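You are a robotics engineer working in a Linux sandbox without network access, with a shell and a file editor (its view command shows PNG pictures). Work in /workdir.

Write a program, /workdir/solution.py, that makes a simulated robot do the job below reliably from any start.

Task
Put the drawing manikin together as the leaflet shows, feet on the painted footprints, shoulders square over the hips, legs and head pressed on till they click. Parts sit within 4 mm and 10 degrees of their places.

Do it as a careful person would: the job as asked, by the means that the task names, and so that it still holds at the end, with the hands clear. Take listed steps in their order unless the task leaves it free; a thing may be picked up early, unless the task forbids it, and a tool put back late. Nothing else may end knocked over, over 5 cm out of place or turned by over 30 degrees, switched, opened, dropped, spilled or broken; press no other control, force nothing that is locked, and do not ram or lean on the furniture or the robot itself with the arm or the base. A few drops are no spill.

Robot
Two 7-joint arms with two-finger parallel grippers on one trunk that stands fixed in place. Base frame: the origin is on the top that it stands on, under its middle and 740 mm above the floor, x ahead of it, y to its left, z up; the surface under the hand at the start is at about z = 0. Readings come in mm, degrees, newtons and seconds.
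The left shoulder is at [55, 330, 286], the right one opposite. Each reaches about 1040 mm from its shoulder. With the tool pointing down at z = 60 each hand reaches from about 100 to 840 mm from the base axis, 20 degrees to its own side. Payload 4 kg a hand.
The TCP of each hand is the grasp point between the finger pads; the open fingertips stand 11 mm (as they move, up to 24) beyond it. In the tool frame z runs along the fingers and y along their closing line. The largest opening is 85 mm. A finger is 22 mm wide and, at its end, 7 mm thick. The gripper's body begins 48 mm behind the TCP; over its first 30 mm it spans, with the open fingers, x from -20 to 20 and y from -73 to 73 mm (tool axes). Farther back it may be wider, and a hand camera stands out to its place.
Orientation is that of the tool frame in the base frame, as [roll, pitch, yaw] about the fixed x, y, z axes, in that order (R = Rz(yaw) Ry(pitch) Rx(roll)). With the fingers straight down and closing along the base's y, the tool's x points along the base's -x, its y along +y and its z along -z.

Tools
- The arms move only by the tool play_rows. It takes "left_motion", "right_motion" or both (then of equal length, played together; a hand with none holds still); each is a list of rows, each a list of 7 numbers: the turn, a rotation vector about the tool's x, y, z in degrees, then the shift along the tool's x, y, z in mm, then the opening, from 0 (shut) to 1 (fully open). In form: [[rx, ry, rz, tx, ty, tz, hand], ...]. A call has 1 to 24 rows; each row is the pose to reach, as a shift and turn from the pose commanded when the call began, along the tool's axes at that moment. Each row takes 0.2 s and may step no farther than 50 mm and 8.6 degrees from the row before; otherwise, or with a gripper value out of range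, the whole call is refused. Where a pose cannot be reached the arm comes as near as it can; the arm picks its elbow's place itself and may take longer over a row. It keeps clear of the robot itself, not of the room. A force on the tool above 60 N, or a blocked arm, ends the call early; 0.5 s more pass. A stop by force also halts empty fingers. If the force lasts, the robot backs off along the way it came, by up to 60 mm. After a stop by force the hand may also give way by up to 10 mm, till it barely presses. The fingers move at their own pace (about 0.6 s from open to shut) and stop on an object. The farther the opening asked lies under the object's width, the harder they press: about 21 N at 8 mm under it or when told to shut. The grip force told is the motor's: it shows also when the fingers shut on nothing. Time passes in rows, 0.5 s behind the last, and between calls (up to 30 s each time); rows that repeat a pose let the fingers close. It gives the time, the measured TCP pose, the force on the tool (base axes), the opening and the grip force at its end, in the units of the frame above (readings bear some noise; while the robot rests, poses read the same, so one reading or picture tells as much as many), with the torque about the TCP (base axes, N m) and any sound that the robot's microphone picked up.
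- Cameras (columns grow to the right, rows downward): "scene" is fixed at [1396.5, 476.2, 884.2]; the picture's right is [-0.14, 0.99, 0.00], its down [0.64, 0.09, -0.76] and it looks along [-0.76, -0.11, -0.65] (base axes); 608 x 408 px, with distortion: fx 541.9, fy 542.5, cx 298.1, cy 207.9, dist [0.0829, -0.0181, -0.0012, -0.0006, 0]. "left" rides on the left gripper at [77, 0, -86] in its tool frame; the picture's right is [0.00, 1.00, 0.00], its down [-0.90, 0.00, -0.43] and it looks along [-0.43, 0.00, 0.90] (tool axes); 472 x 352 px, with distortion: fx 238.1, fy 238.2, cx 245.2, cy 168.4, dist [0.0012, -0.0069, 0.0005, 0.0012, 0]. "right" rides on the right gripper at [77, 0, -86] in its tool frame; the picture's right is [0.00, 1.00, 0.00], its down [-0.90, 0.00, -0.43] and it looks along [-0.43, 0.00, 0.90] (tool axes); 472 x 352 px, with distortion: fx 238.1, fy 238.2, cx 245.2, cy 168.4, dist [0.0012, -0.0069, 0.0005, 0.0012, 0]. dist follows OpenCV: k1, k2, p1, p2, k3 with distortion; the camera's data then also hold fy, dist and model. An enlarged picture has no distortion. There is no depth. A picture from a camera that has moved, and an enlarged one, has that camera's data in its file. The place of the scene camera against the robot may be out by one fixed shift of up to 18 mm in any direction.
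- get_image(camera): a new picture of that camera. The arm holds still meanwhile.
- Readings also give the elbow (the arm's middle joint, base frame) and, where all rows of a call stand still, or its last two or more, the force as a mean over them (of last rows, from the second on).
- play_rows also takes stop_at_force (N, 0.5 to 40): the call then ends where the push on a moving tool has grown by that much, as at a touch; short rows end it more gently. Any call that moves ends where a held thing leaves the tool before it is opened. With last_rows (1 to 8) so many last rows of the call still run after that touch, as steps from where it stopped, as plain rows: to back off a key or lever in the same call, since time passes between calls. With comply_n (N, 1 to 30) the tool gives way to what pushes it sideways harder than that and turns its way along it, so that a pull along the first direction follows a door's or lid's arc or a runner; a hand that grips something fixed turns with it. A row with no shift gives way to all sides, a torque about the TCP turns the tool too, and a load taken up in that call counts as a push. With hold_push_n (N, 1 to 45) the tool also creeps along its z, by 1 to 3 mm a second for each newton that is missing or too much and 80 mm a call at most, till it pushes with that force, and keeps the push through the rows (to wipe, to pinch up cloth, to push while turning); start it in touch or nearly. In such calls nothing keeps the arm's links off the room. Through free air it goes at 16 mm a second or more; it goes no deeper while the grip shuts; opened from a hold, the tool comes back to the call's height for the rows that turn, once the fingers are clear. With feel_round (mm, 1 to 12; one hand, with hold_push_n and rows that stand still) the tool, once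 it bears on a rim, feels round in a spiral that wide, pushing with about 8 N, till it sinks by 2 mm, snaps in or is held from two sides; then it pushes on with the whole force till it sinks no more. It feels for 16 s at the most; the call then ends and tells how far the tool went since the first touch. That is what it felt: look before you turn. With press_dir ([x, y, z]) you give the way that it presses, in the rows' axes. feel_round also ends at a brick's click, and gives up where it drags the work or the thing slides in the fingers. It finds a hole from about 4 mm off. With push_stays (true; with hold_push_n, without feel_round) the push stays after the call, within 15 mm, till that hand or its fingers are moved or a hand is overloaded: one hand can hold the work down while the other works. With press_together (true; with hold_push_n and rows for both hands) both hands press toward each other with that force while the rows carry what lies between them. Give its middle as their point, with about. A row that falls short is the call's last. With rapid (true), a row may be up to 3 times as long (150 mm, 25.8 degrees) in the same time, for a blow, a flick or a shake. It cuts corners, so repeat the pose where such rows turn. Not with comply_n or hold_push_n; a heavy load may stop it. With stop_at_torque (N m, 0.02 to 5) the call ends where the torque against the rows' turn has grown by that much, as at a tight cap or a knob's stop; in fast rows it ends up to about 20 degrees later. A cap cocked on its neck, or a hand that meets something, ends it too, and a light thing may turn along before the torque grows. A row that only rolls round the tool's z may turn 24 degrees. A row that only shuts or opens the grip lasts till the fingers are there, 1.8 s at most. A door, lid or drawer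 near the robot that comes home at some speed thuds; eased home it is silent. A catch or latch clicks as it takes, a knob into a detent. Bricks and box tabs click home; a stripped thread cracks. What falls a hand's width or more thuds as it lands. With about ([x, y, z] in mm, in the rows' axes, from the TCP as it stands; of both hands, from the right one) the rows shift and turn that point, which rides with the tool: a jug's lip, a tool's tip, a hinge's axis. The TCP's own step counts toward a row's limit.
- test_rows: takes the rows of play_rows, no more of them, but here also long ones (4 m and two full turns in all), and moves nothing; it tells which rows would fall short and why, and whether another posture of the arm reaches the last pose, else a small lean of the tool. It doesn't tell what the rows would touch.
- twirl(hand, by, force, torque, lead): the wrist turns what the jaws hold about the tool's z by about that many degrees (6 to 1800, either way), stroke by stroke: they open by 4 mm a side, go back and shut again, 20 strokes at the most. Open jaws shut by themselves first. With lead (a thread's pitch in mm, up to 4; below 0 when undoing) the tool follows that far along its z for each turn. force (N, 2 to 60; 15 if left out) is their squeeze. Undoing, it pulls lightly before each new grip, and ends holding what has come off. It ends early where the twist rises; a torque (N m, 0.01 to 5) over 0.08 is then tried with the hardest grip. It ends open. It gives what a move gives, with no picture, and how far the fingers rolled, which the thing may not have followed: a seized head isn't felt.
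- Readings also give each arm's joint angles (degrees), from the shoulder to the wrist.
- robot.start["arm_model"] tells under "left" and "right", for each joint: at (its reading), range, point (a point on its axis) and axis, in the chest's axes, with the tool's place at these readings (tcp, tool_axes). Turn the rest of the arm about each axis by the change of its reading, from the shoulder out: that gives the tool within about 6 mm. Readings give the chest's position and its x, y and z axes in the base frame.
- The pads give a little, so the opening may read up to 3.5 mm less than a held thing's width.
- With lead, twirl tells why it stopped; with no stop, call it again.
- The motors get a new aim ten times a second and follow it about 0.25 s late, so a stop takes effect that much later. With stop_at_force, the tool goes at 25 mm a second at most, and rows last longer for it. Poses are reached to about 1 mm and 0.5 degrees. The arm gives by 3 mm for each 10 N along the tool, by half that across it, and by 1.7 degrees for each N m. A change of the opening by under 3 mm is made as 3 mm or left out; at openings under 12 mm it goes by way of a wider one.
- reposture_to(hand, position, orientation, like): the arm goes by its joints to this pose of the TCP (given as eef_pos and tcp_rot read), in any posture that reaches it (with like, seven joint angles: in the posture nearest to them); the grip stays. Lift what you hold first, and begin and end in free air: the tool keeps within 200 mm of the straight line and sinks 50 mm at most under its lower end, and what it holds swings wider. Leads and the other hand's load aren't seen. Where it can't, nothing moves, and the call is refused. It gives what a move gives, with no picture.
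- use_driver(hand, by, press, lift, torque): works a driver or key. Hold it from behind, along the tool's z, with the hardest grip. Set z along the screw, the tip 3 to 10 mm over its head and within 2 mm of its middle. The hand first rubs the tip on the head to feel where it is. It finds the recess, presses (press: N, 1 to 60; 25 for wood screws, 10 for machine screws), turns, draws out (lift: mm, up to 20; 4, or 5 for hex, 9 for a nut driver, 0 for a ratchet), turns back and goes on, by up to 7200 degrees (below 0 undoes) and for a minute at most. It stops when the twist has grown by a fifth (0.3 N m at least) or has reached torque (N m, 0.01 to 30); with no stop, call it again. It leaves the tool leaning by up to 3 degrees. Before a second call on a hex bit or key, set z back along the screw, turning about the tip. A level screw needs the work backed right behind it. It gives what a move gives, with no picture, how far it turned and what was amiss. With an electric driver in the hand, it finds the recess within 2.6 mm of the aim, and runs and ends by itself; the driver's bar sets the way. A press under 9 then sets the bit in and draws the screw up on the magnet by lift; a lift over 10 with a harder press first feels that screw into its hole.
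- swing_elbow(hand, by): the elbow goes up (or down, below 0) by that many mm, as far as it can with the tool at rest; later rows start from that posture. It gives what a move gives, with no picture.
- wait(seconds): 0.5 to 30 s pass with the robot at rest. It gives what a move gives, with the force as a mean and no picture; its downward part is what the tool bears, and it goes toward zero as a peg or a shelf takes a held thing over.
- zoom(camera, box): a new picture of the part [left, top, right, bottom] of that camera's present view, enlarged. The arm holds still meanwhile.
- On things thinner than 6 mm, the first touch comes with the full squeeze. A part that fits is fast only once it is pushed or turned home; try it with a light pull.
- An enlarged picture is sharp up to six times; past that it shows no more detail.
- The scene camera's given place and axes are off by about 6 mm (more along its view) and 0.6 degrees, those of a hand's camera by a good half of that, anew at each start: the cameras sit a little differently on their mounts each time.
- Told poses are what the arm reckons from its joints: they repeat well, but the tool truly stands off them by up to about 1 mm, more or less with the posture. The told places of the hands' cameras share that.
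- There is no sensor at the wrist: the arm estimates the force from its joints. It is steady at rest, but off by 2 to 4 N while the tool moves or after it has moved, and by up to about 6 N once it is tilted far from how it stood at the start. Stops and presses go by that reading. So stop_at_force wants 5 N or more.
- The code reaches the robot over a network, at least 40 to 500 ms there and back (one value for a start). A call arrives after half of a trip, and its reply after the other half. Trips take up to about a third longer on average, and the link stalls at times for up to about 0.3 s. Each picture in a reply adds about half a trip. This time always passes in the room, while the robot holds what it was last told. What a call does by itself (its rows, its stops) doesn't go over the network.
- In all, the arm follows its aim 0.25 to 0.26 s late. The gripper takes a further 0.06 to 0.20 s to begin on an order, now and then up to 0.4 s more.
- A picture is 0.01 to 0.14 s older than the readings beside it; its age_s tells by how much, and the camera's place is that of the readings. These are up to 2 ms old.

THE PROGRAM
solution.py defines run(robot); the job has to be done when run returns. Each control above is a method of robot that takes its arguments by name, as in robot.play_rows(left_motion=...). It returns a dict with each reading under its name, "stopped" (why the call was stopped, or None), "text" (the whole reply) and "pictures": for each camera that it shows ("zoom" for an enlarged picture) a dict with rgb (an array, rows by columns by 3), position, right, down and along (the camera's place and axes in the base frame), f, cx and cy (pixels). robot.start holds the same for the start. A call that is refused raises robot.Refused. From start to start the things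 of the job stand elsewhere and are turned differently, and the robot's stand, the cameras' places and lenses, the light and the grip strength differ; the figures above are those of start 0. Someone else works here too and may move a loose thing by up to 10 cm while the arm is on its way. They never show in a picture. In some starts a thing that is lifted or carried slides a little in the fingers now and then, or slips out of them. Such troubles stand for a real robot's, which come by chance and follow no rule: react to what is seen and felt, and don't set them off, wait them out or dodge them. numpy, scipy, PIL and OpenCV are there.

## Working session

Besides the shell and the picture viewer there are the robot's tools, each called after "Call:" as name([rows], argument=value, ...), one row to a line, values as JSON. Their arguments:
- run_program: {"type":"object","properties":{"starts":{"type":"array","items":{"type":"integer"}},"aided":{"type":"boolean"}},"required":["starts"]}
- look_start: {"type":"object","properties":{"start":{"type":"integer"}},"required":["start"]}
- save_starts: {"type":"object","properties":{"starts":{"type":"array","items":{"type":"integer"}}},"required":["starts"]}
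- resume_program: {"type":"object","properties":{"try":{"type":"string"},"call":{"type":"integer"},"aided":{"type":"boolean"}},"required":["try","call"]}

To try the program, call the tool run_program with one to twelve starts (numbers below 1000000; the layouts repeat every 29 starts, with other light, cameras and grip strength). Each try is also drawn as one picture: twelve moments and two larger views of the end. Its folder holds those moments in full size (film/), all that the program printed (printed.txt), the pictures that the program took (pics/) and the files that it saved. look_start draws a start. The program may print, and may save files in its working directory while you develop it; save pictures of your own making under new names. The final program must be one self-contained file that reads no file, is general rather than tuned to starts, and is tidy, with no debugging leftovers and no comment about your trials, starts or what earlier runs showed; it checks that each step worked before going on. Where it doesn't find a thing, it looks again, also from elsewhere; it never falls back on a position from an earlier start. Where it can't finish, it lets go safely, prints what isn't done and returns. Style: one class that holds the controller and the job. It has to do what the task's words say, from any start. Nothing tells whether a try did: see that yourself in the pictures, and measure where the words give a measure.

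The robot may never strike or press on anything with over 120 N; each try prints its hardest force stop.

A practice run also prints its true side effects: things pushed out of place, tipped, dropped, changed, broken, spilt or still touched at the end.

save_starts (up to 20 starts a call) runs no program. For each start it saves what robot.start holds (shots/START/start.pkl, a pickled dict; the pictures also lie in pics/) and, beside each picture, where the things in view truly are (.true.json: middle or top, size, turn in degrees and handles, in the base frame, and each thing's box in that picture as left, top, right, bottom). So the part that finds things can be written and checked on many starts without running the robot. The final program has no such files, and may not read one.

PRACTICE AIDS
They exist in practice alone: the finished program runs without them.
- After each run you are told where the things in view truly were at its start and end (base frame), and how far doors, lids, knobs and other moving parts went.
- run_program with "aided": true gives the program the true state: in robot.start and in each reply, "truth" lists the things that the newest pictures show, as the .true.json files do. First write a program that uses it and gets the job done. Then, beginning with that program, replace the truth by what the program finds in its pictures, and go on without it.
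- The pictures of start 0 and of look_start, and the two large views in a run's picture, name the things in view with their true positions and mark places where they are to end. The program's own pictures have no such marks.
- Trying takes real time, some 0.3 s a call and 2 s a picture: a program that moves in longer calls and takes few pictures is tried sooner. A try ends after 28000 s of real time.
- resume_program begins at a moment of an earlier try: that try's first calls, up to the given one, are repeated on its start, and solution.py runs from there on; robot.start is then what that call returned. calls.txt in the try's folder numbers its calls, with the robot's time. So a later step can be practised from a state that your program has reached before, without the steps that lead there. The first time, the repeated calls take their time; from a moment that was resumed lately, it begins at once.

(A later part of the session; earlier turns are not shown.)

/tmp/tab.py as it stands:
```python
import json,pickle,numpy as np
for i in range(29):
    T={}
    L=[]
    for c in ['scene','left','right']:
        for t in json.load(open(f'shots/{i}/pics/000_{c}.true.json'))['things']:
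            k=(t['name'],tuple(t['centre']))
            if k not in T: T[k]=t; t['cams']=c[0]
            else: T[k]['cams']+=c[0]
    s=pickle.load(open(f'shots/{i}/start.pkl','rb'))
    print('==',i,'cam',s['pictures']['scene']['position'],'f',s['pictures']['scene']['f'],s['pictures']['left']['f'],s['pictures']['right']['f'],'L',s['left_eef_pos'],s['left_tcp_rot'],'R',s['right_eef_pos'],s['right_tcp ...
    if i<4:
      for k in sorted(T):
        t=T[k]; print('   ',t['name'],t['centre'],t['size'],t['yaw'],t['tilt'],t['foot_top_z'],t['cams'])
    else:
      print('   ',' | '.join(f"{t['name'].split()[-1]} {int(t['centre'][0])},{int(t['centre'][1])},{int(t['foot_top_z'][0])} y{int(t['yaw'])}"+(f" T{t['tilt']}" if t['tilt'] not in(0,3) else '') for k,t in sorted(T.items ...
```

Call:
run_program(starts=[6], aided=true)

```text
start 6: the program ran to its end; ended at 2 s after 8 calls; force stops 0; side effects: none; picture: runs/003_start6/film.png
truly, at the start (base frame, mm): manikin hips middle [387.0, -447.0, 41.0], turned -19.0 degrees; waist ball middle [721.0, -327.0, 10.0], turned -12.0 degrees; manikin chest middle [521.0, -484.0, 47.0], turned -122.0 degrees; manikin arm middle [239.0, -229.0, 81.0], turned -45.0 degrees; manikin arm middle [195.0, -185.0, 81.0], turned 135.0 degrees; manikin neck middle [287.0, -344.0, 16.0], turned -85.0 degrees; manikin leg middle [462.0, -527.0, 80.0], turned 13.0 degrees; manikin leg middle [594.0, -448.0, 80.0], turned -168.0 degrees; manikin head middle [289.0, -196.0, 28.0], turned -169.0 degrees; weighted plinth middle [429.0, -348.0, 26.0], turned 135.0 degrees; manikin work board middle [451.0, -327.0, 68.0], turned 135.0 degrees; leaflet middle [305.0, -612.0, 133.0], turned 138.0 degrees
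truly, at the end (base frame, mm): manikin hips middle [387.0, -447.0, 41.0], turned -19.0 degrees; waist ball middle [721.0, -327.0, 10.0], turned -12.0 degrees; manikin chest middle [521.0, -484.0, 47.0], turned -122.0 degrees; manikin arm middle [239.0, -229.0, 81.0], turned -45.0 degrees; manikin arm middle [195.0, -185.0, 81.0], turned 135.0 degrees; manikin neck middle [287.0, -344.0, 16.0], turned -85.0 degrees; manikin leg middle [462.0, -527.0, 80.0], turned 13.0 degrees; manikin leg middle [594.0, -448.0, 80.0], turned -168.0 degrees; manikin head middle [289.0, -196.0, 28.0], turned -169.0 degrees; weighted plinth middle [429.0, -348.0, 26.0], turned 135.0 degrees; manikin work board middle [451.0, -327.0, 68.0], turned 135.0 degrees; leaflet middle [305.0, -612.0, 133.0], turned 138.0 degrees
 -131.7,  955.3]), 'right': array([-0.6325,  0.7746,  0.    ]), 'down': array([ 0.7407,  0.6048, -0.2924]), 'along': array([-0.2265, -0.1849, -0.9563]), 'f': 2328.1, 'cx': 512.5, 'cy': 898.1, 'age_s': 0.108} dict_keys(['stopped', 'text', '4.38 times; it has an f, cx and cy of its own', 'truth', 'pictures'])
leaf3 (410, 608, 3) {'position': array([ 594.1, -131.7,  955.3]), 'right': array([-0.6325,  0.7746,  0.    ]), 'down': array([ 0.7407,  0.6048, -0.2924]), 'along': array([-0.2265, -0.1849, -0.9563]), 'f': 2353.8, 'cx': 972.5, 'cy': 654.7, 'age_s': 0.074} dict_keys(['stopped', 'text', '4.43 times; it has an f, cx and cy of its own', 'truth', 'pictures'])
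leaf4 (410, 608, 3) {'position': array([ 594.1, -131.7,  955.3]), 'right': array([-0.6325,  0.7746,  0.    ]), 'down': array([ 0.7407,  0.6048, -0.2924]), 'along': array([-0.2265, -0.1849, -0.9563]), 'f': 2317.4, 'cx': 425.6, 'cy': 671.1, 'age_s': 0.096} dict_keys(['stopped', 'text', '4.36 times; it has an f, cx and cy of its own', 'truth', 'pictures'])
plinth (410, 608, 3) {'position': array([ 594.1, -131.7,  955.3]), 'right': array([-0.6325,  0.7746,  0.    ]), 'down': array([ 0.7407,  0.6048, -0.2924]), 'along': array([-0.2265, -0.1849, -0.9563]), 'f': 2726.2, 'cx': 422.0, 'cy': 168.4, 'age_s': 0.051} dict_keys(['stopped', 'text', '5.13 times; it has an f, cx and cy of its own', 'truth', 'pictures'])
rack (410, 608, 3) {'position': array([ 594.1, -131.7,  955.3]), 'right': array([-0.6325,  0.7746,  0.    ]), 'down': array([ 0.7407,  0.6048, -0.2924]), 'along': array([-0.2265, -0.1849, -0.9563]), 'f': 3124.1, 'cx': -407.9, 'cy': 455.2, 'age_s': 0.094} dict_keys(['stopped', 'text', '5.88 times; it has an f, cx and cy of its own', 'truth', 'pictures'])
parts (410, 608, 3) {'position': array([ 594.1, -131.7,  955.3]), 'right': array([-0.6325,  0.7746,  0.    ]), 'down': array([ 0.7407,  0.6048, -0.2924]), 'along': array([-0.2265, -0.1849, -0.9563]), 'f': 1559.4, 'cx': 574.7, 'cy': 227.6, 'age_s': 0.069} dict_keys(['stopped', 'text', '2.93 times; it has an f, cx and cy of its own', 'truth', 'pictures'])
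dict_keys(['stopped', 'text', 'clock', 'left_eef_pos', 'left_tcp_rot', 'left_contact_force', 'left_ft_torque', 'left_grip_width', 'left_gripper_force', 'left_joint angles', 'left_elbow', 'right_eef_pos', 'right_tcp_rot', 'right_contact_force', 'right_ft_torque', 'right_grip_width', 'right_gripper_force', 'right_joint angles', 'right_elbow', 'chest position', 'chest axes', 'truth', 'pictures', 'arm_model'])
```

```bash
cd /workdir; ls -R runs/003_start6 | head -50; cat runs/003_start6/calls.txt; head -c 1500 runs/003_start6/printed.txt; python3 -c "
from PIL import Image
d='runs/003_start6/'
W=Image.new('RGB',(608*2,410*2))
for i,n in enumerate(['leaf1','leaf2','leaf3','leaf4']): W.paste(Image.open(d+n+'.png'),((i%2)*608,(i//2)*410))
W.save('/tmp/a.png')
W=Image.new('RGB',(608*2,410*2))
for i,n in enumerate(['plinth','rack','parts','leaf']): W.paste(Image.open(d+n+'.png'),((i%2)*608,(i//2)*410))
W.save('/tmp/b.png')
"
```

```text
runs/003_start6:
calls.txt
film
film.png
leaf.png
leaf1.png
leaf2.png
leaf3.png
leaf4.png
parts.png
pics
plinth.png
printed.txt
rack.png
solution.py

runs/003_start6/film:
00_0s.png
01_0s.png
02_0s.png
03_0s.png
04_0s.png
05_0s.png
06_2s.png
07_2s.png
08_2s.png
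09_2s.png
10_2s.png
11_2s.png

runs/003_start6/pics:
000_left.json
000_left.png
000_right.json
000_right.png
000_scene.json
000_scene.png
001_zoom.json
001_zoom.png
002_zoom.json
002_zoom.png
003_zoom.json
003_zoom.png
004_zoom.json
004_zoom.png
005_zoom.json
005_zoom.png
006_zoom.json
006_zoom.png
007_zoom.json
1 0.1 s zoom
2 0.3 s zoom
3 0.7 s zoom
4 0.9 s zoom
5 1.2 s zoom
6 1.5 s zoom
7 1.8 s zoom
8 2.1 s zoom
leaf (410, 608, 3) {'position': array([ 594.1, -131.7,  955.3]), 'right': array([-0.6325,  0.7746,  0.    ]), 'down': array([ 0.7407,  0.6048, -0.2924]), 'along': array([-0.2265, -0.1849, -0.9563]), 'f': 1172.5, 'cx': 526.6, 'cy': 452.2, 'age_s': 0.074} dict_keys(['stopped', 'text', '2.21 times; it has an f, cx and cy of its own', 'truth', 'pictures'])
2.21 times; it has an f, cx and cy of its own
leaf1 (410, 608, 3) {'position': array([ 594.1, -131.7,  955.3]), 'right': array([-0.6325,  0.7746,  0.    ]), 'down': array([ 0.7407,  0.6048, -0.2924]), 'along': array([-0.2265, -0.1849, -0.9563]), 'f': 2364.9, 'cx': 1059.1, 'cy': 912.2, 'age_s': 0.076} dict_keys(['stopped', 'text', '4.45 times; it has an f, cx and cy of its own', 'truth', 'pictures'])
leaf2 (410, 608, 3) {'position': array([ 594.1, -131.7,  955.3]), 'right': array([-0.6325,  0.7746,  0.    ]), 'down': array([ 0.7407,  0.6048, -0.2924]), 'along': array([-0.2265, -0.1849, -0.9563]), 'f': 2328.1, 'cx': 512.5, 'cy': 898.1, 'age_s': 0.108} dict_keys(['stopped', 'text', '4.38 times; it has an f, cx and cy of its own', 'truth', 'pictures'])
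leaf3 (410, 608, 3) {'position': array([ 594.1, -131.7,  955.3]), 'right': array([-0.6325,  0.7746,  0.    ]), 'down': array([ 0.7407,  0.6048, -0.2924]), 'along': array([-0.2265, -0.1849, -0.9563]), 'f': 2353.8, 'cx': 972.5, 'cy': 654.7, 'age_s': 0.074} dict_keys(['stopped', 'text', '4.43 times; it has an f, cx and cy of its own', 'truth', 'pictures'])
leaf4 (410, 608, 3) {'position
```

View /tmp/a.png

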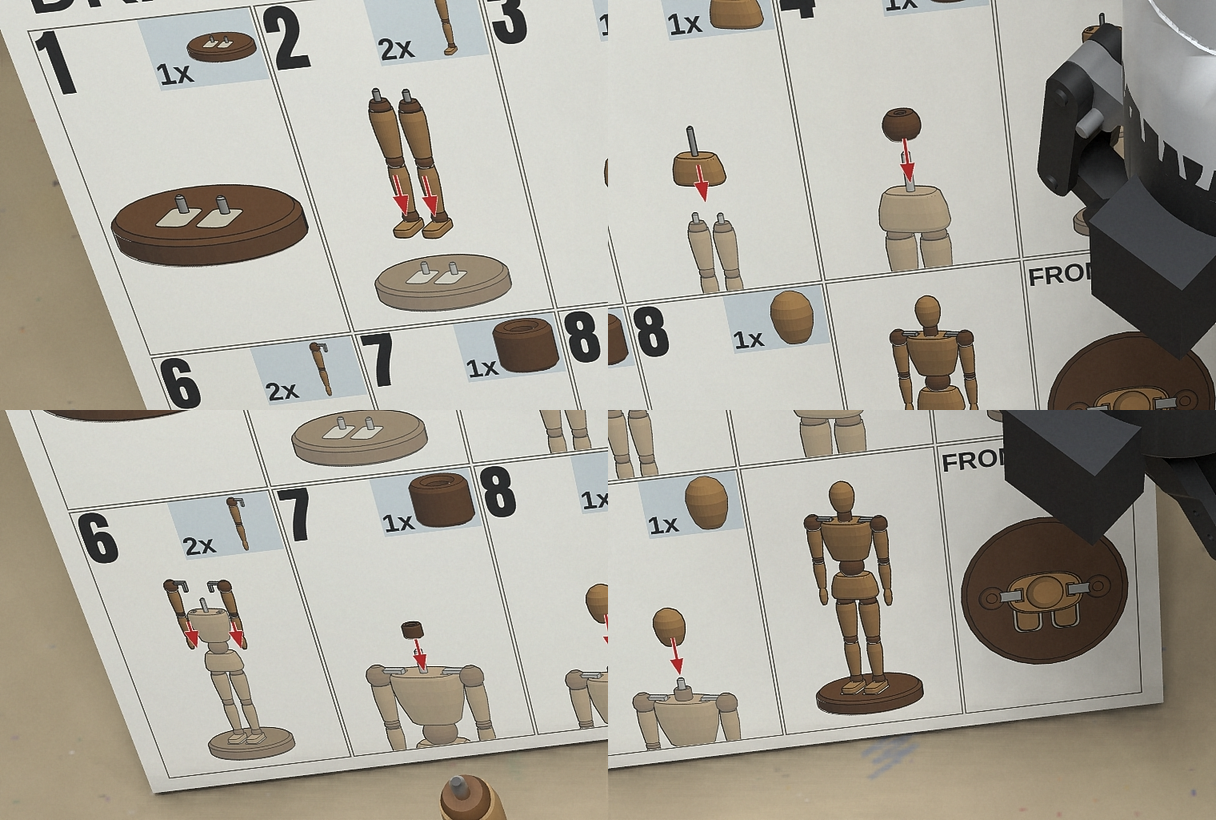

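View /tmp/b.png

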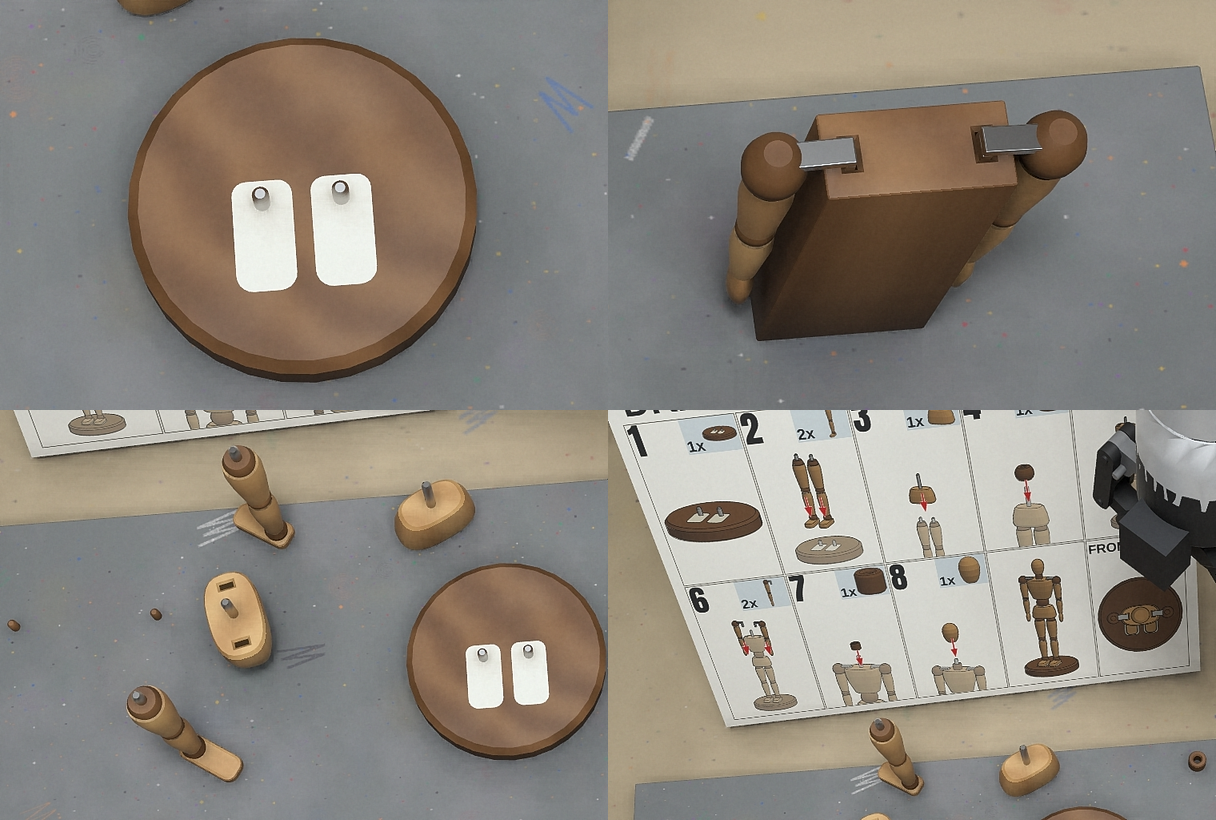

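```bash
cd /workdir; cat > solution.py <<'E'
import numpy as np, os, sys, time
from PIL import Image
from scipy.spatial.transform import Rotation as Rot
def pose(r,h):
    T=np.eye(4); T[:3,:3]=Rot.from_euler('xyz',r[h+'_tcp_rot'],degrees=True).as_matrix(); T[:3,3]=r[h+'_eef_pos']; return T
def run(robot):
    print(os.getcwd(), os.path.exists('/workdir/shots'), sys.version, os.cpu_count())
    print([m for m in dir(robot) if not m.startswith('_')])
    r=robot.start
    print(r['truth'][:2])
    h='right'
    cmd=pose(r,h)
    def go(p,R,o=1,**k):
        nonlocal cmd
        d=cmd[:3,:3].T@(np.array(p)-cmd[:3,3]); w=Rot.from_matrix(cmd[:3,:3].T@R).as_rotvec(degrees=True)
        n=int(max(np.linalg.norm(d)/45,np.linalg.norm(w)/8,1))+1
        rows=[[*(w*i/n),*(d*i/n),o] for i in range(1,n+1)]
        rows=[[float(x) for x in a] for a in rows]
        t=robot.test_rows(right_motion=rows); print('TEST',t['text'],[k for k in t])
        t0=time.time()
        r=robot.play_rows(right_motion=rows,**k)
        cmd[:3,:3]=R; cmd[:3,3]=p
        print('go',p,n,'->',r[h+'_eef_pos'],r[h+'_tcp_rot'],r[h+'_joint angles'],r[h+'_elbow'],r[h+'_contact_force'],r['stopped'],r['clock'],list(r['pictures']),round(time.time()-t0,2))
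        return r
    def D(yaw,tilt=0): return (Rot.from_euler('z',yaw,degrees=True)*Rot.from_euler('y',tilt,degrees=True)*Rot.from_euler('y',180,degrees=True)).as_matrix()
    r=go([430,-350,330],D(0)); print(r['text']); print(r.keys())
    r=robot.wait(seconds=1); print(r['text'])
    t0=time.time(); r=robot.get_image(camera='right'); print(r['text'],r.keys(),time.time()-t0)
    t0=time.time(); r=robot.zoom(camera='right',box=[0,0,472,352]); print(r['text'],{k:(v if k!='rgb' else v.shape) for k,v in r['pictures']['zoom'].items()},time.time()-t0)
    go([430,-350,330],D(90))
    go([430,-350,330],D(170))
    go([430,-350,330],D(190))
    go([430,-350,330],D(90))
    go([430,-350,330],D(-60))
    go([650,-450,330],D(0))
    go([850,-450,330],D(0))
E
```

```text
(no output)
```

Call:
run_program(starts=[6], aided=true)

```text
start 6: the program ran to its end; ended at 23 s after 19 calls; force stops 0; side effects: none; picture: runs/004_start6/film.png
truly, at the start (base frame, mm): manikin hips middle [387.0, -447.0, 41.0], turned -19.0 degrees; waist ball middle [721.0, -327.0, 10.0], turned -12.0 degrees; manikin chest middle [521.0, -484.0, 47.0], turned -122.0 degrees; manikin arm middle [239.0, -229.0, 81.0], turned -45.0 degrees; manikin arm middle [195.0, -185.0, 81.0], turned 135.0 degrees; manikin neck middle [287.0, -344.0, 16.0], turned -85.0 degrees; manikin leg middle [462.0, -527.0, 80.0], turned 13.0 degrees; manikin leg middle [594.0, -448.0, 80.0], turned -168.0 degrees; manikin head middle [289.0, -196.0, 28.0], turned -169.0 degrees; weighted plinth middle [429.0, -348.0, 26.0], turned 135.0 degrees; manikin work board middle [451.0, -327.0, 68.0], turned 135.0 degrees; leaflet middle [305.0, -612.0, 133.0], turned 138.0 degrees
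truly, at the end (base frame, mm): manikin hips middle [387.0, -447.0, 41.0], turned -19.0 degrees; waist ball middle [721.0, -327.0, 10.0], turned -12.0 degrees; manikin chest middle [521.0, -484.0, 47.0], turned -122.0 degrees; manikin arm middle [239.0, -229.0, 81.0], turned -45.0 degrees; manikin arm middle [195.0, -185.0, 81.0], turned 135.0 degrees; manikin neck middle [287.0, -344.0, 16.0], turned -85.0 degrees; manikin leg middle [462.0, -527.0, 80.0], turned 13.0 degrees; manikin leg middle [594.0, -448.0, 80.0], turned -168.0 degrees; manikin head middle [289.0, -196.0, 28.0], turned -169.0 degrees; weighted plinth middle [429.0, -348.0, 26.0], turned 135.0 degrees; manikin work board middle [451.0, -327.0, 68.0], turned 135.0 degrees
.0], [0.0, 0.0, 1.0]]
taken dict_keys(['stopped', 'text', 'taken', 'truth', 'pictures']) 1.2672412395477295
0.98 times; it has an f, cx and cy of its own {'position': array([ 353.6, -351.1,  416.7]), 'right': array([0.e+00, 1.e+00, 2.e-04]), 'down': array([ 9.036e-01, -1.000e-04,  4.284e-01]), 'along': array([ 4.284e-01,  2.000e-04, -9.036e-01]), 'f': 232.7, 'cx': 246.6, 'cy': 167.9, 'age_s': 0.039, 'rgb': (351, 472, 3)} 0.7439444065093994
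TEST every row is in reach ['stopped', 'text', 'every row is in reach', 'truth', 'pictures']
go [430, -350, 330] 12 -> [430.3, -350.2, 330.3] [179.8, 0.1, -90.0] [-140.5, -15.1, -120.6, 91.5, -13.2, 81.1, -68.9] [138.9, -244.8, 690.9] [-0.8, 0.9, -1.7] None 6.6 [] 2.96
TEST every row is in reach ['stopped', 'text', 'every row is in reach', 'truth', 'pictures']
go [430, -350, 330] 11 -> [430.0, -350.4, 329.8] [-179.9, 0.0, -10.1] [-150.4, -11.9, -135.1, 92.0, -8.6, 79.7, 6.2] [131.0, -271.1, 697.1] [0.1, 1.4, -2.8] None 9.7 [] 2.1
TEST every row is in reach ['stopped', 'text', 'every row is in reach', 'truth', 'pictures']
go [430, -350, 330] 3 -> [429.7, -350.0, 330.3] [-179.8, 0.0, 9.9] [-151.2, -11.7, -136.2, 91.9, -8.4, 79.8, 25.8] [131.1, -272.0, 697.1] [0.6, 2.3, -2.0] None 11.0 [] 1.26
TEST every row is in reach ['stopped', 'text', 'every row is in reach', 'truth', 'pictures']
go [430, -350, 330] 13 -> [429.9, -349.5, 330.3] [-179.9, 0.1, -90.0] [-135.5, -17.3, -112.6, 91.6, -16.2, 81.8, -65.7] [142.8, -228.0, 686.2] [-1.2, 0.6, -1.1] None 14.3 [] 3.22
TEST every row is in reach ['stopped', 'text', 'every row is in reach', 'truth', 'pictures']
go [430, -350, 330] 19 -> [429.7, -350.4, 330.1] [179.9, 0.0, 119.8] [-135.9, -53.7, -61.9, 91.7, -49.8, 111.2, -175.4] [300.1, -84.9, 530.1] [0.7, 0.4, -1.2] None 18.8 [] 4.82
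TEST every row is in reach ['stopped', 'text', 'every row is in reach', 'truth', 'pictures']
go [650, -450, 330] 8 -> [649.9, -449.6, 329.8] [179.7, -0.4, -179.8] [-175.9, -55.5, -98.2, 34.6, -62.8, 114.0, -146.1] [409.0, -291.9, 519.0] [0.3, 2.3, -1.7] None 21.2 [] 2.22
TEST right hand would fall short: row 1, 2, 3, 4, 5 (row 1: joint 1, 6 at its end (1 is at the shoulder); short by 36.0 mm and 0.0 degrees; no clear posture reaches the last pose from here) ['stopped', 'text', 'right hand would fall short', 'truth', 'pictures']
go [850, -450, 330] 5 -> [654.0, -449.6, 329.1] [-179.9, 0.3, 180.0] [-175.2, -58.7, -85.7, 34.8, -74.1, 117.2, -144.9] [421.1, -288.2, 499.0] [0.5, 2.0, -1.1] None 22.6 [] 1.36
```

Call:
save_starts(starts=[29,30,31,39,1000,500000])

```text
shots/29: start.pkl, pics/000_scene.true.json, pics/000_right.true.json, pics/000_left.true.json
shots/30: start.pkl, pics/000_scene.true.json, pics/000_right.true.json, pics/000_left.true.json
shots/31: start.pkl, pics/000_scene.true.json, pics/000_right.true.json, pics/000_left.true.json
shots/39: start.pkl, pics/000_scene.true.json, pics/000_right.true.json, pics/000_left.true.json
shots/1000: start.pkl, pics/000_scene.true.json, pics/000_right.true.json, pics/000_left.true.json
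shots/500000: start.pkl, pics/000_scene.true.json, pics/000_right.true.json, pics/000_left.true.json
```

```bash
cd /workdir; head -c 4500 runs/004_start6/printed.txt; echo; sed -i 's/for i in range(29)/for i in [29,30,31,39,1000,500000]/' /tmp/tab.py; python3 /tmp/tab.py; python3 -c "
import pickle
for i in [0,1,2,29,30,1000]:
    s=pickle.load(open(f'shots/{i}/start.pkl','rb'))
    for c in ['left','right']:
        p=s['pictures'][c]; print(i,c,p['f'],p['fy'],p['cx'],p['cy'],p['dist'],p['rgb'].shape)
"; pip list 2>/dev/null
```

```text
/workdir/runs/004_start6 True 3.13.15 (main, Aug  5 2026, 12:25:43) [GCC 15.3.0] 2
['Refused', 'start']
[{'name': 'manikin hips', 'centre': [387.0, -447.0, 41.0], 'size': [54.0, 32.0, 62.0], 'yaw': -19.0, 'tilt': 0, 'foot_top_z': [10.0, 72.0]}, {'name': 'waist ball', 'centre': [721.0, -327.0, 10.0], 'size': [28.0, 28.0, 20.0], 'yaw': -12.0, 'tilt': 180, 'foot_top_z': [0.0, 20.0]}]
TEST every row is in reach ['stopped', 'text', 'every row is in reach', 'truth', 'pictures']
go [430, -350, 330] 4 -> [429.8, -350.5, 330.1] [-179.9, -0.4, -179.9] [-129.6, -25.9, -95.8, 91.1, -25.5, 86.8, -145.2] [171.0, -176.0, 662.2] [0.2, 1.6, -3.3] None 1.5 [] 1.31
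clock: 1.5
left_eef_pos: [455.4, -62.2, 367.7]
left_tcp_rot: [180.0, -0.1, 180.0]
left_contact_force: [0.1, 0.0, -0.1]
left_ft_torque: [-0.01, 0.02, 0.03]
left_grip_width: 85.3
left_gripper_force: 0.0
left_joint angles: [43.6, 36.1, -2.4, 44.7, 1.4, 99.4, 134.6]
left_elbow: [242.9, 163.0, 626.1]
right_eef_pos: [429.8, -350.5, 330.1]
right_tcp_rot: [-179.9, -0.4, -179.9]
right_contact_force: [0.2, 1.6, -3.3]
right_ft_torque: [-0.13, 0.12, -0.09]
right_grip_width: 85.3
right_gripper_force: 0.0
right_joint angles: [-129.6, -25.9, -95.8, 91.1, -25.5, 86.8, -145.2]
right_elbow: [171.0, -176.0, 662.2]
right joints allow a turn about the tool's z of: [60.0, -340.0]
chest position: [0.1, 0.2, 285.6]
chest axes: [[1.0, 0.0, 0.0], [0.0, 1.0, 0.0], [0.0, 0.0, 1.0]]
dict_keys(['stopped', 'text', 'clock', 'left_eef_pos', 'left_tcp_rot', 'left_contact_force', 'left_ft_torque', 'left_grip_width', 'left_gripper_force', 'left_joint angles', 'left_elbow', 'right_eef_pos', 'right_tcp_rot', 'right_contact_force', 'right_ft_torque', 'right_grip_width', 'right_gripper_force', 'right_joint angles', 'right_elbow', "right joints allow a turn about the tool's z of", 'chest position', 'chest axes', 'truth', 'pictures'])
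clock: 3.1
left_eef_pos: [455.3, -62.2, 367.6]
left_tcp_rot: [179.9, -0.1, 180.0]
left_contact_force: [0.0, 0.0, 0.0]
left_mean force: [0.01, -0.05, -0.05]
left_ft_torque: [0.0, 0.0, 0.02]
left_grip_width: 85.3
left_gripper_force: 0.1
left_joint angles: [43.6, 36.1, -2.4, 44.6, 1.4, 99.4, 134.6]
left_elbow: [242.9, 163.0, 626.1]
right_eef_pos: [430.0, -350.3, 330.3]
right_tcp_rot: [-180.0, -0.1, -179.9]
right_contact_force: [-0.3, 1.8, -1.5]
right_mean force: [-0.3, 1.79, -1.49]
right_ft_torque: [-0.19, 0.03, -0.09]
right_grip_width: 85.3
right_gripper_force: 0.1
right_joint angles: [-129.3, -25.7, -95.6, 91.3, -25.6, 86.5, -145.1]
right_elbow: [170.0, -176.0, 662.1]
chest position: [0.1, 0.2, 285.6]
chest axes: [[1.0, 0.0, 0.0], [0.0, 1.0, 0.0], [0.0, 0.0, 1.0]]
taken dict_keys(['stopped', 'text', 'taken', 'truth', 'pictures']) 1.2672412395477295
0.98 times; it has an f, cx and cy of its own {'position': array([ 353.6, -351.1,  416.7]), 'right': array([0.e+00, 1.e+00, 2.e-04]), 'down': array([ 9.036e-01, -1.000e-04,  4.284e-01]), 'along': array([ 4.284e-01,  2.000e-04, -9.036e-01]), 'f': 232.7, 'cx': 246.6, 'cy': 167.9, 'age_s': 0.039, 'rgb': (351, 472, 3)} 0.7439444065093994
TEST every row is in reach ['stopped', 'text', 'every row is in reach', 'truth', 'pictures']
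go [430, -350, 330] 12 -> [430.3, -350.2, 330.3] [179.8, 0.1, -90.0] [-140.5, -15.1, -120.6, 91.5, -13.2, 81.1, -68.9] [138.9, -244.8, 690.9] [-0.8, 0.9, -1.7] None 6.6 [] 2.96
TEST every row is in reach ['stopped', 'text', 'every row is in reach', 'truth', 'pictures']
go [430, -350, 330] 11 -> [430.0, -350.4, 329.8] [-179.9, 0.0, -10.1] [-150.4, -11.9, -135.1, 92.0, -8.6, 79.7, 6.2] [131.0, -271.1, 697.1] [0.1, 1.4, -2.8] None 9.7 [] 2.1
TEST every row is in reach ['stopped', 'text', 'every row is in reach', 'truth', 'pictures']
go [430, -350, 330] 3 -> [429.7, -350.0, 330.3] [-179.8, 0.0, 9.9] [-151.2, -11.7, -136.2, 91.9, -8.4, 79.8, 25.8] [131.1, -272.0, 697.1] [0.6, 2.3, -2.0] None 11.0 [] 1.26
TEST every row is in reach ['stopped', 'text', 'every row is in reach', 'truth', 'pictures']
go [430, -350, 330] 13 -> [429.9, -349.5, 330.3] [-179.9, 0.1, -90.0] [-135.5, -17.3, -112.6, 91.6, -16.2, 81.8, -65.7] [142.8, -228.0, 686.2] [-1.2, 0.6, -1.1] None 14.3 [] 3.22
TEST every row is in reach ['stopped', 'text', 'every row is in reach', 'truth', 'pictures']
go [430, -350, 330] 19 -> [429.7, -350.4, 330.1] [179.9, 0.0, 119.8] [-135.9, -53.7, -61.9, 91.7, -49.8, 111.2, -175.4] [300.1, -84.9, 530.1] [0.7, 0.4, -1.2] None 18.8 [] 4.82
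TEST every row is in reach ['stopped', 'text', 'every row is in reach', 'truth', 'pictures']
== 29 cam [1446.   614.9  765.7] f 541.9 238.1 238.1 L [349.1, 416.5, 356.6] [-180.0, 0.0, 180.0] R [372.6, 50.9, 323.5] [180.0, 0.1, 180.0]
    leaflet 272,595,0 y41 | arm 549,539,22 y-135 | arm 592,583,22 y45 | chest 315,286,10 y38 | head 774,497,10 y158 | hips 221,255,10 y-79 | leg 274,184,10 y55 | leg 278,351,10 y-88 | neck 485,489,10 y166 | board 450,327,0 y45 | ball 529,277,10 y-59 | plinth 429,349,10 y45
== 30 cam [ 948.2 -450.3  831.3] f 363.9 238.1 238.1 L [457.2, -51.0, 363.3] [180.0, 0.0, 180.0] R [261.6, -377.7, 260.4] [180.0, 0.0, -179.9]
    leaflet 241,-538,0 y137 | arm 125,-115,22 y135 | arm 168,-158,22 y-45 | chest 322,-31,10 y-68 | head 282,-226,10 y34 | hips 694,-409,10 y-14 | leg 488,-256,10 y56 | leg 569,-470,10 y24 | neck 462,-111,-1 y-49 T90 | board 380,-257,0 y135 | ball 630,-341,10 y-165 | plinth 359,-278,10 y135
== 31 cam [1024.9  503.9  810.8] f 514.1 238.1 238.1 L [271.8, 370.3, 362.2] [-179.9, 0.0, -179.9] R [376.5, 5.0, 329.1] [179.9, 0.1, 180.0]
    leaflet 257,566,0 y41 | arm 549,539,22 y-135 | arm 592,583,22 y45 | chest 492,198,10 y101 | head 617,530,10 y-91 | hips 253,123,10 y67 | leg 11,135,-2 y113 T89 | leg 313,231,10 y-32 | neck 522,627,0 y40 | board 450,327,0 y45 | ball 413,212,10 y-159 | plinth 429,349,10 y45
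== 39 cam [1189.1 -495.4  845.1] f 347.6 238.1 238.1 L [542.6, -33.0, 279.7] [180.0, 0.0, -179.9] R [253.5, -383.8, 316.5] [-179.7, -0.1, -179.7]
    leaflet 312,-610,0 y142 | arm 195,-185,22 y135 | arm 239,-229,22 y-45 | chest 507,-114,-4 y-16 T85 | head 339,13,0 y-44 | hips 755,-462,10 y-169 | leg 758,-671,-3 y-50 T88 | leg 807,-639,-3 y133 T88 | neck 270,-299,10 y159 | board 451,-327,0 y135 | ball 560,-480,10 y-110 | plinth 429,-348,10 y135
== 1000 cam [1021.7 -598.6  886.1] f 390.1 238.1 238.1 L [457.1, -54.2, 368.0] [-179.9, 0.0, -179.8] R [164.8, -654.3, 386.7] [-179.9, 0.0, 180.0]
    leaflet 256,-563,0 y135 | arm 195,-185,22 y135 | arm 239,-229,22 y-45 | chest 586,-260,10 y7 | head 453,-101,0 y32 | hips 630,-650,10 y116 | leg 608,-525,10 y-16 | leg 756,-536,10 y-142 | neck 593,-347,10 y-55 | board 451,-327,0 y135 | ball 684,-418,10 y-85
== 500000 cam [ 736.8 -125.2 1060.1] f 485.5 238.1 238.1 L [456.7, -53.5, 367.7] [-180.0, 0.0, 179.9] R [499.0, -335.7, 244.4] [-180.0, 0.1, 180.0]
    leaflet 275,-550,0 y134 | arm 195,-185,22 y135 | arm 239,-229,22 y-45 | chest 436,-151,10 y-60 | head 284,-272,10 y-71 | hips 663,-383,10 y128 | leg 595,-347,10 y-102 | leg 792,-652,-2 y-135 T89 | neck 501,-226,10 y-158 | board 450,-327,0 y135 | ball 705,-680,0 y-148 T180 | plinth 429,-349,10 y135
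0 left 238.1 238.2 245.2 168.4 [ 0.0012 -0.0069  0.0005  0.0012  0.    ] (352, 472, 3)
0 right 238.1 238.2 245.2 168.4 [ 0.0012 -0.0069  0.0005  0.0012  0.    ] (352, 472, 3)
1 left 238.1 238.2 245.2 168.4 [ 0.0012 -0.0069  0.0005  0.0012  0.    ] (352, 472, 3)
1 right 238.1 238.2 245.2 168.4 [ 0.0012 -0.0069  0.0005  0.0012  0.    ] (352, 472, 3)
2 left 238.1 238.2 245.2 168.4 [ 0.0012 -0.0069  0.0005  0.0012  0.    ] (352, 472, 3)
2 right 238.1 238.2 245.2 168.4 [ 0.0012 -0.0069  0.0005  0.0012  0.    ] (352, 472, 3)
29 left 238.1 238.2 245.2 168.4 [ 0.0012 -0.0069  0.0005  0.0012  0.    ] (352, 472, 3)
29 right 238.1 238.2 245.2 168.4 [ 0.0012 -0.0069  0.0005  0.0012  0.    ] (352, 472, 3)
30 left 238.1 238.2 245.2 168.4 [ 0.0012 -0.0069  0.0005  0.0012  0.    ] (352, 472, 3)
30 right 238.1 238.2 245.2 168.4 [ 0.0012 -0.0069  0.0005  0.0012  0.    ] (352, 472, 3)
1000 left 238.1 238.2 245.2 168.4 [ 0.0012 -0.0069  0.0005  0.0012  0.    ] (352, 472, 3)
1000 right 238.1 238.2 245.2 168.4 [ 0.0012 -0.0069  0.0005  0.0012  0.    ] (352, 472, 3)
```

```bash
mkdir -p /workdir/dev; cd /workdir; cat > dev/kin0.py <<'E'
import pickle, numpy as np
from scipy.spatial.transform import Rotation as Rot
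np.set_printoptions(precision=2,suppress=True,linewidth=150)
def zero(m):
    P=np.array(m['point']);A=np.array(m['axis']);A/=np.linalg.norm(A,axis=1)[:,None]
    R=np.eye(3);t=np.zeros(3);out=[]
    for i in range(7):
        p=R@P[i]+t;a=R@A[i];out.append((p,a))
        Ri=Rot.from_rotvec(-a*np.radians(m['at'][i])).as_matrix()
        R,t=Ri@R,Ri@(t-p)+p
    return out,R@np.array(m['tcp'])+t,R@np.array(m['tool_axes']).T
for i in [0,6]:
    s=pickle.load(open(f'shots/{i}/start.pkl','rb'))
    for h in ['left','right']:
        o,tcp,ax=zero(s['arm_model'][h]);print(i,h,tcp,ax.T.ravel())
        print(np.array([np.r_[p,a] for p,a in o]))
for i in range(0,29):
    s=pickle.load(open(f'shots/{i}/start.pkl','rb'))
    print(i,s['left_joint angles'],s['right_joint angles'],s['arm_model']['left']['axis'][0][2],s['arm_model']['right']['axis'][0][2])
E
python3 dev/kin0.py
```

```text
0 left [  60.06  328.67 1044.6 ] [-1.  0.  0. -0. -1.  0.  0.  0.  1.]
[[  60.    330.   -128.3     0.      0.     -1.  ]
 [  60.03  335.4     0.      0.      1.      0.  ]
 [  60.    341.75  210.46   -0.      0.      1.  ]
 [  60.    335.39  420.74    0.      1.     -0.  ]
 [  59.95  329.07  629.12   -0.      0.      1.  ]
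 [  59.95  328.89  735.1     0.      1.     -0.  ]
 [  60.03  328.66  902.6     0.      0.      1.  ]]
0 right [  59.99 -328.73 1044.65] [-1. -0.  0.  0. -1. -0.  0. -0.  1.]
[[  60.   -330.   -128.3     0.      0.      1.  ]
 [  59.99 -335.36    0.     -0.      1.      0.  ]
 [  59.99 -341.72  210.38    0.     -0.     -1.  ]
 [  59.97 -335.34  420.8    -0.      1.      0.  ]
 [  59.97 -328.98  629.2     0.      0.     -1.  ]
 [  59.91 -328.86  735.15   -0.      1.      0.  ]
 [  59.95 -328.7   902.65   -0.      0.     -1.  ]]
6 left [  59.97  328.51 1044.67] [-1. -0. -0.  0. -1.  0. -0.  0.  1.]
[[  60.    330.   -128.3     0.      0.     -1.  ]
 [  59.99  335.38    0.      0.      1.      0.  ]
 [  59.97  341.73  210.42   -0.      0.      1.  ]
 [  59.99  335.42  420.78    0.      1.     -0.  ]
 [  59.95  328.98  629.25   -0.      0.      1.  ]
 [  59.92  328.82  735.17    0.      1.     -0.  ]
 [  59.93  328.6   902.67   -0.      0.      1.  ]]
6 right [  60.09 -328.75 1044.67] [-1.  0.  0. -0. -1. -0.  0. -0.  1.]
[[  60.   -330.   -128.3     0.      0.      1.  ]
 [  59.99 -335.4     0.      0.      1.      0.  ]
 [  60.01 -341.74  210.45   -0.      0.     -1.  ]
 [  60.02 -335.4   420.81    0.      1.      0.  ]
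 [  60.04 -328.99  629.29   -0.      0.     -1.  ]
 [  60.02 -328.79  735.17    0.      1.      0.  ]
 [  60.03 -328.7   902.67   -0.      0.     -1.  ]]
0 [-91.3, -23.4, -54.0, 119.3, -19.4, 75.9, -135.4] [53.4, 25.1, 5.1, 69.3, -2.3, 85.6, 131.3] -1.0 1.0
1 [44.2, 35.6, -0.6, 45.3, 0.4, 99.0, 135.4] [38.3, -26.0, 79.4, 91.2, -154.3, -93.4, 41.5] -1.0 1.0
2 [82.4, -25.4, 75.6, 101.2, 24.6, 86.0, 169.7] [49.4, 22.7, 1.6, 71.8, -0.6, 85.5, 132.1] -1.0 1.0
3 [40.8, -25.5, 80.7, 89.3, -154.6, -94.5, 41.1] [51.0, 25.9, 1.2, 76.6, -0.5, 77.4, 130.2] -1.0 1.0
4 [32.7, 43.2, -9.6, 45.5, 6.6, 91.7, 140.5] [38.1, -23.6, 86.9, 101.2, -156.0, -81.0, 44.5] -1.0 1.0
5 [38.9, 32.1, -6.1, 53.0, 3.3, 95.0, 136.3] [131.7, -43.4, 98.0, 94.1, 43.5, 81.5, 141.3] -1.0 1.0
6 [43.7, 36.1, -2.4, 44.6, 1.4, 99.4, 134.7] [-91.0, -23.7, -55.6, 114.9, -19.6, 79.7, -138.5] -1.0 1.0
7 [132.0, -52.1, 83.3, 90.9, 51.9, 94.7, 133.2] [48.1, 24.1, 0.2, 82.5, -0.1, 73.4, 132.0] -1.0 1.0
8 [40.3, 33.8, -5.9, 48.7, 3.3, 97.5, 135.1] [-79.1, -22.1, -38.7, 111.5, -13.7, 86.3, -136.5] -1.0 1.0
9 [37.5, 33.2, -10.5, 50.3, 5.8, 97.0, 134.3] [0.0, -28.7, 0.0, 137.5, 0.0, 68.8, 0.0] -1.0 1.0
10 [46.6, 37.2, 1.0, 49.2, -0.6, 93.6, 134.2] [131.7, -43.4, 98.0, 94.1, 43.5, 81.5, 141.3] -1.0 1.0
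11 [41.6, 49.3, 2.5, 34.7, -1.9, 96.1, 139.8] [-129.3, -36.3, -72.6, 105.0, -34.4, 87.8, -117.9] -1.0 1.0
12 [47.1, 35.5, 6.7, 45.5, -3.9, 99.1, 137.7] [131.6, -43.4, 98.0, 94.1, 43.5, 81.5, 141.3] -1.0 1.0
13 [32.6, 31.6, -16.7, 53.7, 8.7, 95.7, 133.9] [-76.0, -21.8, -35.4, 111.1, -12.5, 87.0, -136.8] -1.0 1.0
14 [47.0, 37.6, 2.5, 43.5, -1.6, 98.9, 134.7] [-80.5, -22.3, -40.1, 113.2, -14.3, 84.4, -136.0] -1.0 1.0
15 [0.0, -28.6, 0.0, 137.5, 0.0, 68.8, 0.0] [49.3, 27.5, -0.7, 83.3, 0.4, 69.2, 129.9] -1.0 1.0
16 [33.8, 30.7, -12.7, 54.8, 6.5, 95.0, 135.8] [-87.1, -23.2, -50.3, 106.7, -17.7, 88.5, -140.3] -1.0 1.0
17 [132.3, -49.9, 82.0, 86.7, 50.1, 98.2, 135.1] [49.9, 25.3, -0.1, 74.8, 0.0, 79.9, 130.1] -1.0 1.0
18 [45.1, 34.6, 3.3, 47.2, -1.9, 98.3, 137.4] [-90.8, -23.4, -53.7, 118.1, -19.2, 77.0, -136.0] -1.0 1.0
19 [46.1, 33.5, 7.3, 49.1, -4.1, 97.6, 139.4] [-88.4, -24.4, -44.8, 117.4, -17.2, 80.9, -130.9] -1.0 1.0
20 [33.2, 45.8, -13.9, 42.7, 9.9, 92.4, 137.4] [131.4, -46.5, 93.9, 93.9, 46.6, 84.4, 138.3] -1.0 1.0
21 [0.0, -28.6, 0.0, 137.5, 0.0, 68.8, 0.0] [47.8, 22.3, 0.4, 77.5, -0.1, 80.3, 132.6] -1.0 1.0
22 [-136.6, -32.5, -67.8, 89.7, -30.6, 101.9, -114.5] [53.4, 24.2, 6.1, 68.6, -2.7, 87.2, 132.3] -1.0 1.0
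23 [0.0, -28.6, 0.0, 137.5, 0.0, 68.8, 0.0] [52.6, 29.8, 0.7, 79.5, -0.4, 70.7, 128.2] -1.0 1.0
24 [47.9, 37.2, 3.8, 49.6, -2.3, 93.3, 135.1] [-96.8, -27.7, -57.2, 111.0, -23.0, 85.3, -135.0] -1.0 1.0
25 [45.4, 34.3, 4.3, 48.4, -2.5, 97.4, 137.8] [-89.9, -24.3, -46.4, 120.8, -17.8, 77.1, -129.7] -1.0 1.0
26 [41.4, 33.4, -2.9, 49.7, 1.6, 97.0, 136.3] [131.7, -43.4, 98.0, 94.1, 43.5, 81.5, 141.3] -1.0 1.0
27 [46.0, 34.9, 4.8, 46.5, -2.8, 98.5, 137.5] [-0.1, -28.5, 0.0, 137.5, -0.1, 68.8, 0.0] -1.0 1.0
28 [-137.9, -36.7, -74.1, 98.2, -35.1, 92.8, -114.5] [50.0, 24.3, 1.0, 73.6, -0.4, 82.0, 130.9] -1.0 1.0
```

```bash
cd /workdir; cat > dev/base.py <<'E'
import numpy as np, pickle, time
from scipy.spatial.transform import Rotation as Rot
np.set_printoptions(precision=1,suppress=True,linewidth=170)
def unit(v): v=np.asarray(v,float); return v/np.linalg.norm(v,axis=-1,keepdims=True)
def frame(R=np.eye(3),p=(0,0,0)):
    T=np.eye(4);T[:3,:3]=R;T[:3,3]=p;return T
def rot(ax,a): return Rot.from_euler(ax,a,degrees=True).as_matrix()
def pose(r,h): return frame(Rot.from_euler('xyz',r[h+'_tcp_rot'],degrees=True).as_matrix(),r[h+'_eef_pos'])
def down(yaw,tilt=0): return rot('z',yaw)@rot('y',tilt)@rot('x',180)
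CAM=frame(np.array([[0,1,0],[-.9035,0,-.4286],[-.4286,0,.9035]]).T,[77,0,-86])
SG={'left':np.array([-1,1,1,1,1,1,1]),'right':np.array([1,1,-1,1,-1,1,-1])}
def zyz(R,flip):
    b=np.arccos(np.clip(R[2,2],-1,1)); a=np.arctan2(R[1,2],R[0,2]); c=np.arctan2(R[2,1],-R[2,0])
    if flip: a,b,c=a+np.pi,-b,c+np.pi
    return (np.degrees([a,b,c])+180)%360-180
def ik(h,T,psi=0):
    S=np.array([60,330 if h=='left' else -330,286.]);W=T[:3,3]-309.5*T[:3,2];d=W-S;D=np.linalg.norm(d);L1,L2=420.8,314.4
    if not 245<D<733: return None
    u=d/D;up=unit(np.array([0,0,1])-u*u[2]);n=np.cos(np.radians(psi))*up+np.sin(np.radians(psi))*np.cross(u,up)
    a=(L1**2-L2**2+D**2)/(2*D);E=S+a*u+np.sqrt(L1**2-a*a)*n
    zu=(E-S)/L1;zf=(W-E)/L2;y=unit(np.cross(zu,zf));Ru=np.c_[np.cross(y,zu),y,zu];Rf=np.c_[np.cross(y,zf),y,zf]
    s=min((zyz(Ru,f) for f in(0,1)),key=lambda a:abs(a[2]))
    w=min((zyz(Rf.T@T[:3,:3]@np.diag([-1,-1,1]),f) for f in(0,1)),key=lambda a:abs(a[0]))
    return np.r_[s,np.degrees(np.arccos(zu@zf)),w]*SG[h]
class B:
    def __init__(s,robot):
        s.robot=robot;s.r=robot.start;s.cmd={h:pose(s.r,h) for h in SG};s.op={h:min(1,s.r[h+'_grip_width']/85) for h in SG};s.log=[]
        s.truth=s.r.get('truth')
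    def rep(s,h,tag=''):
        r=s.r;T=pose(r,h);e=np.linalg.inv(s.cmd[h])@T
        print(tag,h[0],T[:3,3],'err',T[:3,3]-s.cmd[h][:3,3],Rot.from_matrix(e[:3,:3]).as_rotvec(degrees=True),'q',np.round(r[h+'_joint angles']).astype(int),'F',r[h+'_contact_force'],'w',r[h+'_grip_width'],r[h+'_gripper_force'],r['stopped'],r['clock'],r.get('sound',''))
    def post(s,h,T,psi=0):
        q=ik(h,T,psi);t0=time.time()
        s.r=s.robot.reposture_to(hand=h,position=T[:3,3].tolist(),orientation=Rot.from_matrix(T[:3,:3]).as_euler('xyz',degrees=True).tolist(),like=q.tolist())
        s.cmd[h]=T.copy();s.rep(h,'post');print('   like',np.round(q).astype(int),round(time.time()-t0,1))
    def go(s,h,T,op=None,step=48,hold=0,**k):
        if op is not None: s.op[h]=op
        C=s.cmd[h];d=C[:3,:3].T@(T[:3,3]-C[:3,3]);w=Rot.from_matrix(C[:3,:3].T@T[:3,:3]).as_rotvec(degrees=True)
        n=int(max(np.linalg.norm(d)/step,np.linalg.norm(w)/8.3))+1
        if n+hold>24:
            M=frame(C[:3,:3]@Rot.from_rotvec(w/2,degrees=True).as_matrix(),(C[:3,3]+T[:3,3])/2);s.go(h,M,step=step,**k);return s.go(h,T,step=step,hold=hold,**k)
        rows=[[float(x) for x in (*(w*min(i,n)/n),*(d*min(i,n)/n),s.op[h])] for i in range(1,n+1+hold)]
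        s.r=s.robot.play_rows(**{h+'_motion':rows},**k);s.cmd[h]=T.copy();s.rep(h,'go')
        if s.r['stopped'] or k: print('   ',[l for l in s.r['text'].split('\n') if not l.startswith(('left_','right_','chest','clock')) and 'joints allow' not in l]); s.cmd[h]=pose(s.r,h)
        return s.r
    def view(s,target,az,el,dist,roll=0,up=0):
        a=-np.array([np.cos(np.radians(az))*np.cos(np.radians(el)),np.sin(np.radians(az))*np.cos(np.radians(el)),np.sin(np.radians(el))])
        r=np.array([-np.sin(np.radians(az)),np.cos(np.radians(az)),0]);R=np.c_[r,np.cross(a,r),a]@rot('z',roll)@rot('x',-up)
        return frame(R,np.array(target)-a*dist)@np.linalg.inv(CAM)
    def shot(s,h,target=None,radius=None,tag='',cam=None):
        cam=cam or h
        if target is None: r=s.robot.zoom(camera=cam,box=[0,0,472,352])
        else:
            if cam=='scene':
                p=s.robot.start['pictures']['scene'];C=frame(np.c_[p['right'],p['down'],p['along']],p['position']);f,cx,cy,W,H=p['f'],p['cx'],p['cy'],608,408
            else: C=pose(s.r,cam)@CAM;f,cx,cy,W,H=238.1,245.2,168.4,472,352
            v=np.linalg.inv(C)@np.r_[target,1];u=v[:2]/v[2]*f+[cx,cy];k=radius/v[2]*f
            r=s.robot.zoom(camera=cam,box=[float(x) for x in(max(0,u[0]-k),max(0,u[1]-k),min(W,u[0]+k),min(H,u[1]+k))])
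        p=dict(r['pictures']['zoom']);p.update(tag=tag,hand=cam,tool={k:pose(s.r,k) for k in SG},width={k:s.r[k+'_grip_width'] for k in SG},truth=r.get('truth'),q=s.r[h+'_joint angles'])
        s.log.append(p);pickle.dump(s.log,open('log.pkl','wb'));return p
    def thing(s,name,i=0): return [t for t in s.truth if name in t['name']][i]
E
cat > solution.py <<'E'
import sys; sys.path.insert(0,'/workdir/dev')
from base import *
def run(robot):
    b=B(robot);h='right'
    b.go('left',frame(b.cmd['left'][:3,:3],[350,200,400]))
    b.post(h,frame(down(0),[430,-350,400]))
    P=np.array([429,-348,30.])
    b.shot(h,tag='high')
    for yaw in [90,165,60,-90,-165,0]:
        T=frame(down(yaw),[429,-348,130]); b.go(h,frame(down(yaw),[429,-348,260]))
        b.shot(h,P,70,tag='plinth')
    b.go(h,frame(down(0),[429,-348,100]),hold=2); b.shot(h,P,70,tag='plinth'); b.shot(h,tag='fingers')
    b.go(h,b.cmd[h],op=0.3,hold=4); b.shot(h,tag='fingers');b.shot(h,b.cmd[h][:3,3],40,tag='fingers')
    b.go(h,b.cmd[h],op=0,hold=4); b.shot(h,b.cmd[h][:3,3],40,tag='fingers')
    b.go(h,frame(down(0),[429,-348,260]),op=1)
    b.go(h,frame(down(0),[650,-330,200]))
    b.go(h,frame(down(0),[721,-327,100]),hold=2)
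    b.shot(h,[721,-327,10],25,tag='ball')
    b.go(h,frame(down(0,25),[721-50,-327,80]),hold=2)
    b.shot(h,[721,-327,10],25,tag='ball')
    b.go(h,frame(down(0,-25),[721+10,-327,80]),hold=2)
    b.shot(h,[721,-327,10],25,tag='ball')
    b.go(h,frame(down(0),[600,-330,260]))
    b.go(h,frame(down(0),[330,-344,260]))
    b.go(h,frame(down(0),[300,-344,90]),hold=2)
    b.shot(h,[287,-344,16],20,tag='neck')
E
```

```text
(no output)
```

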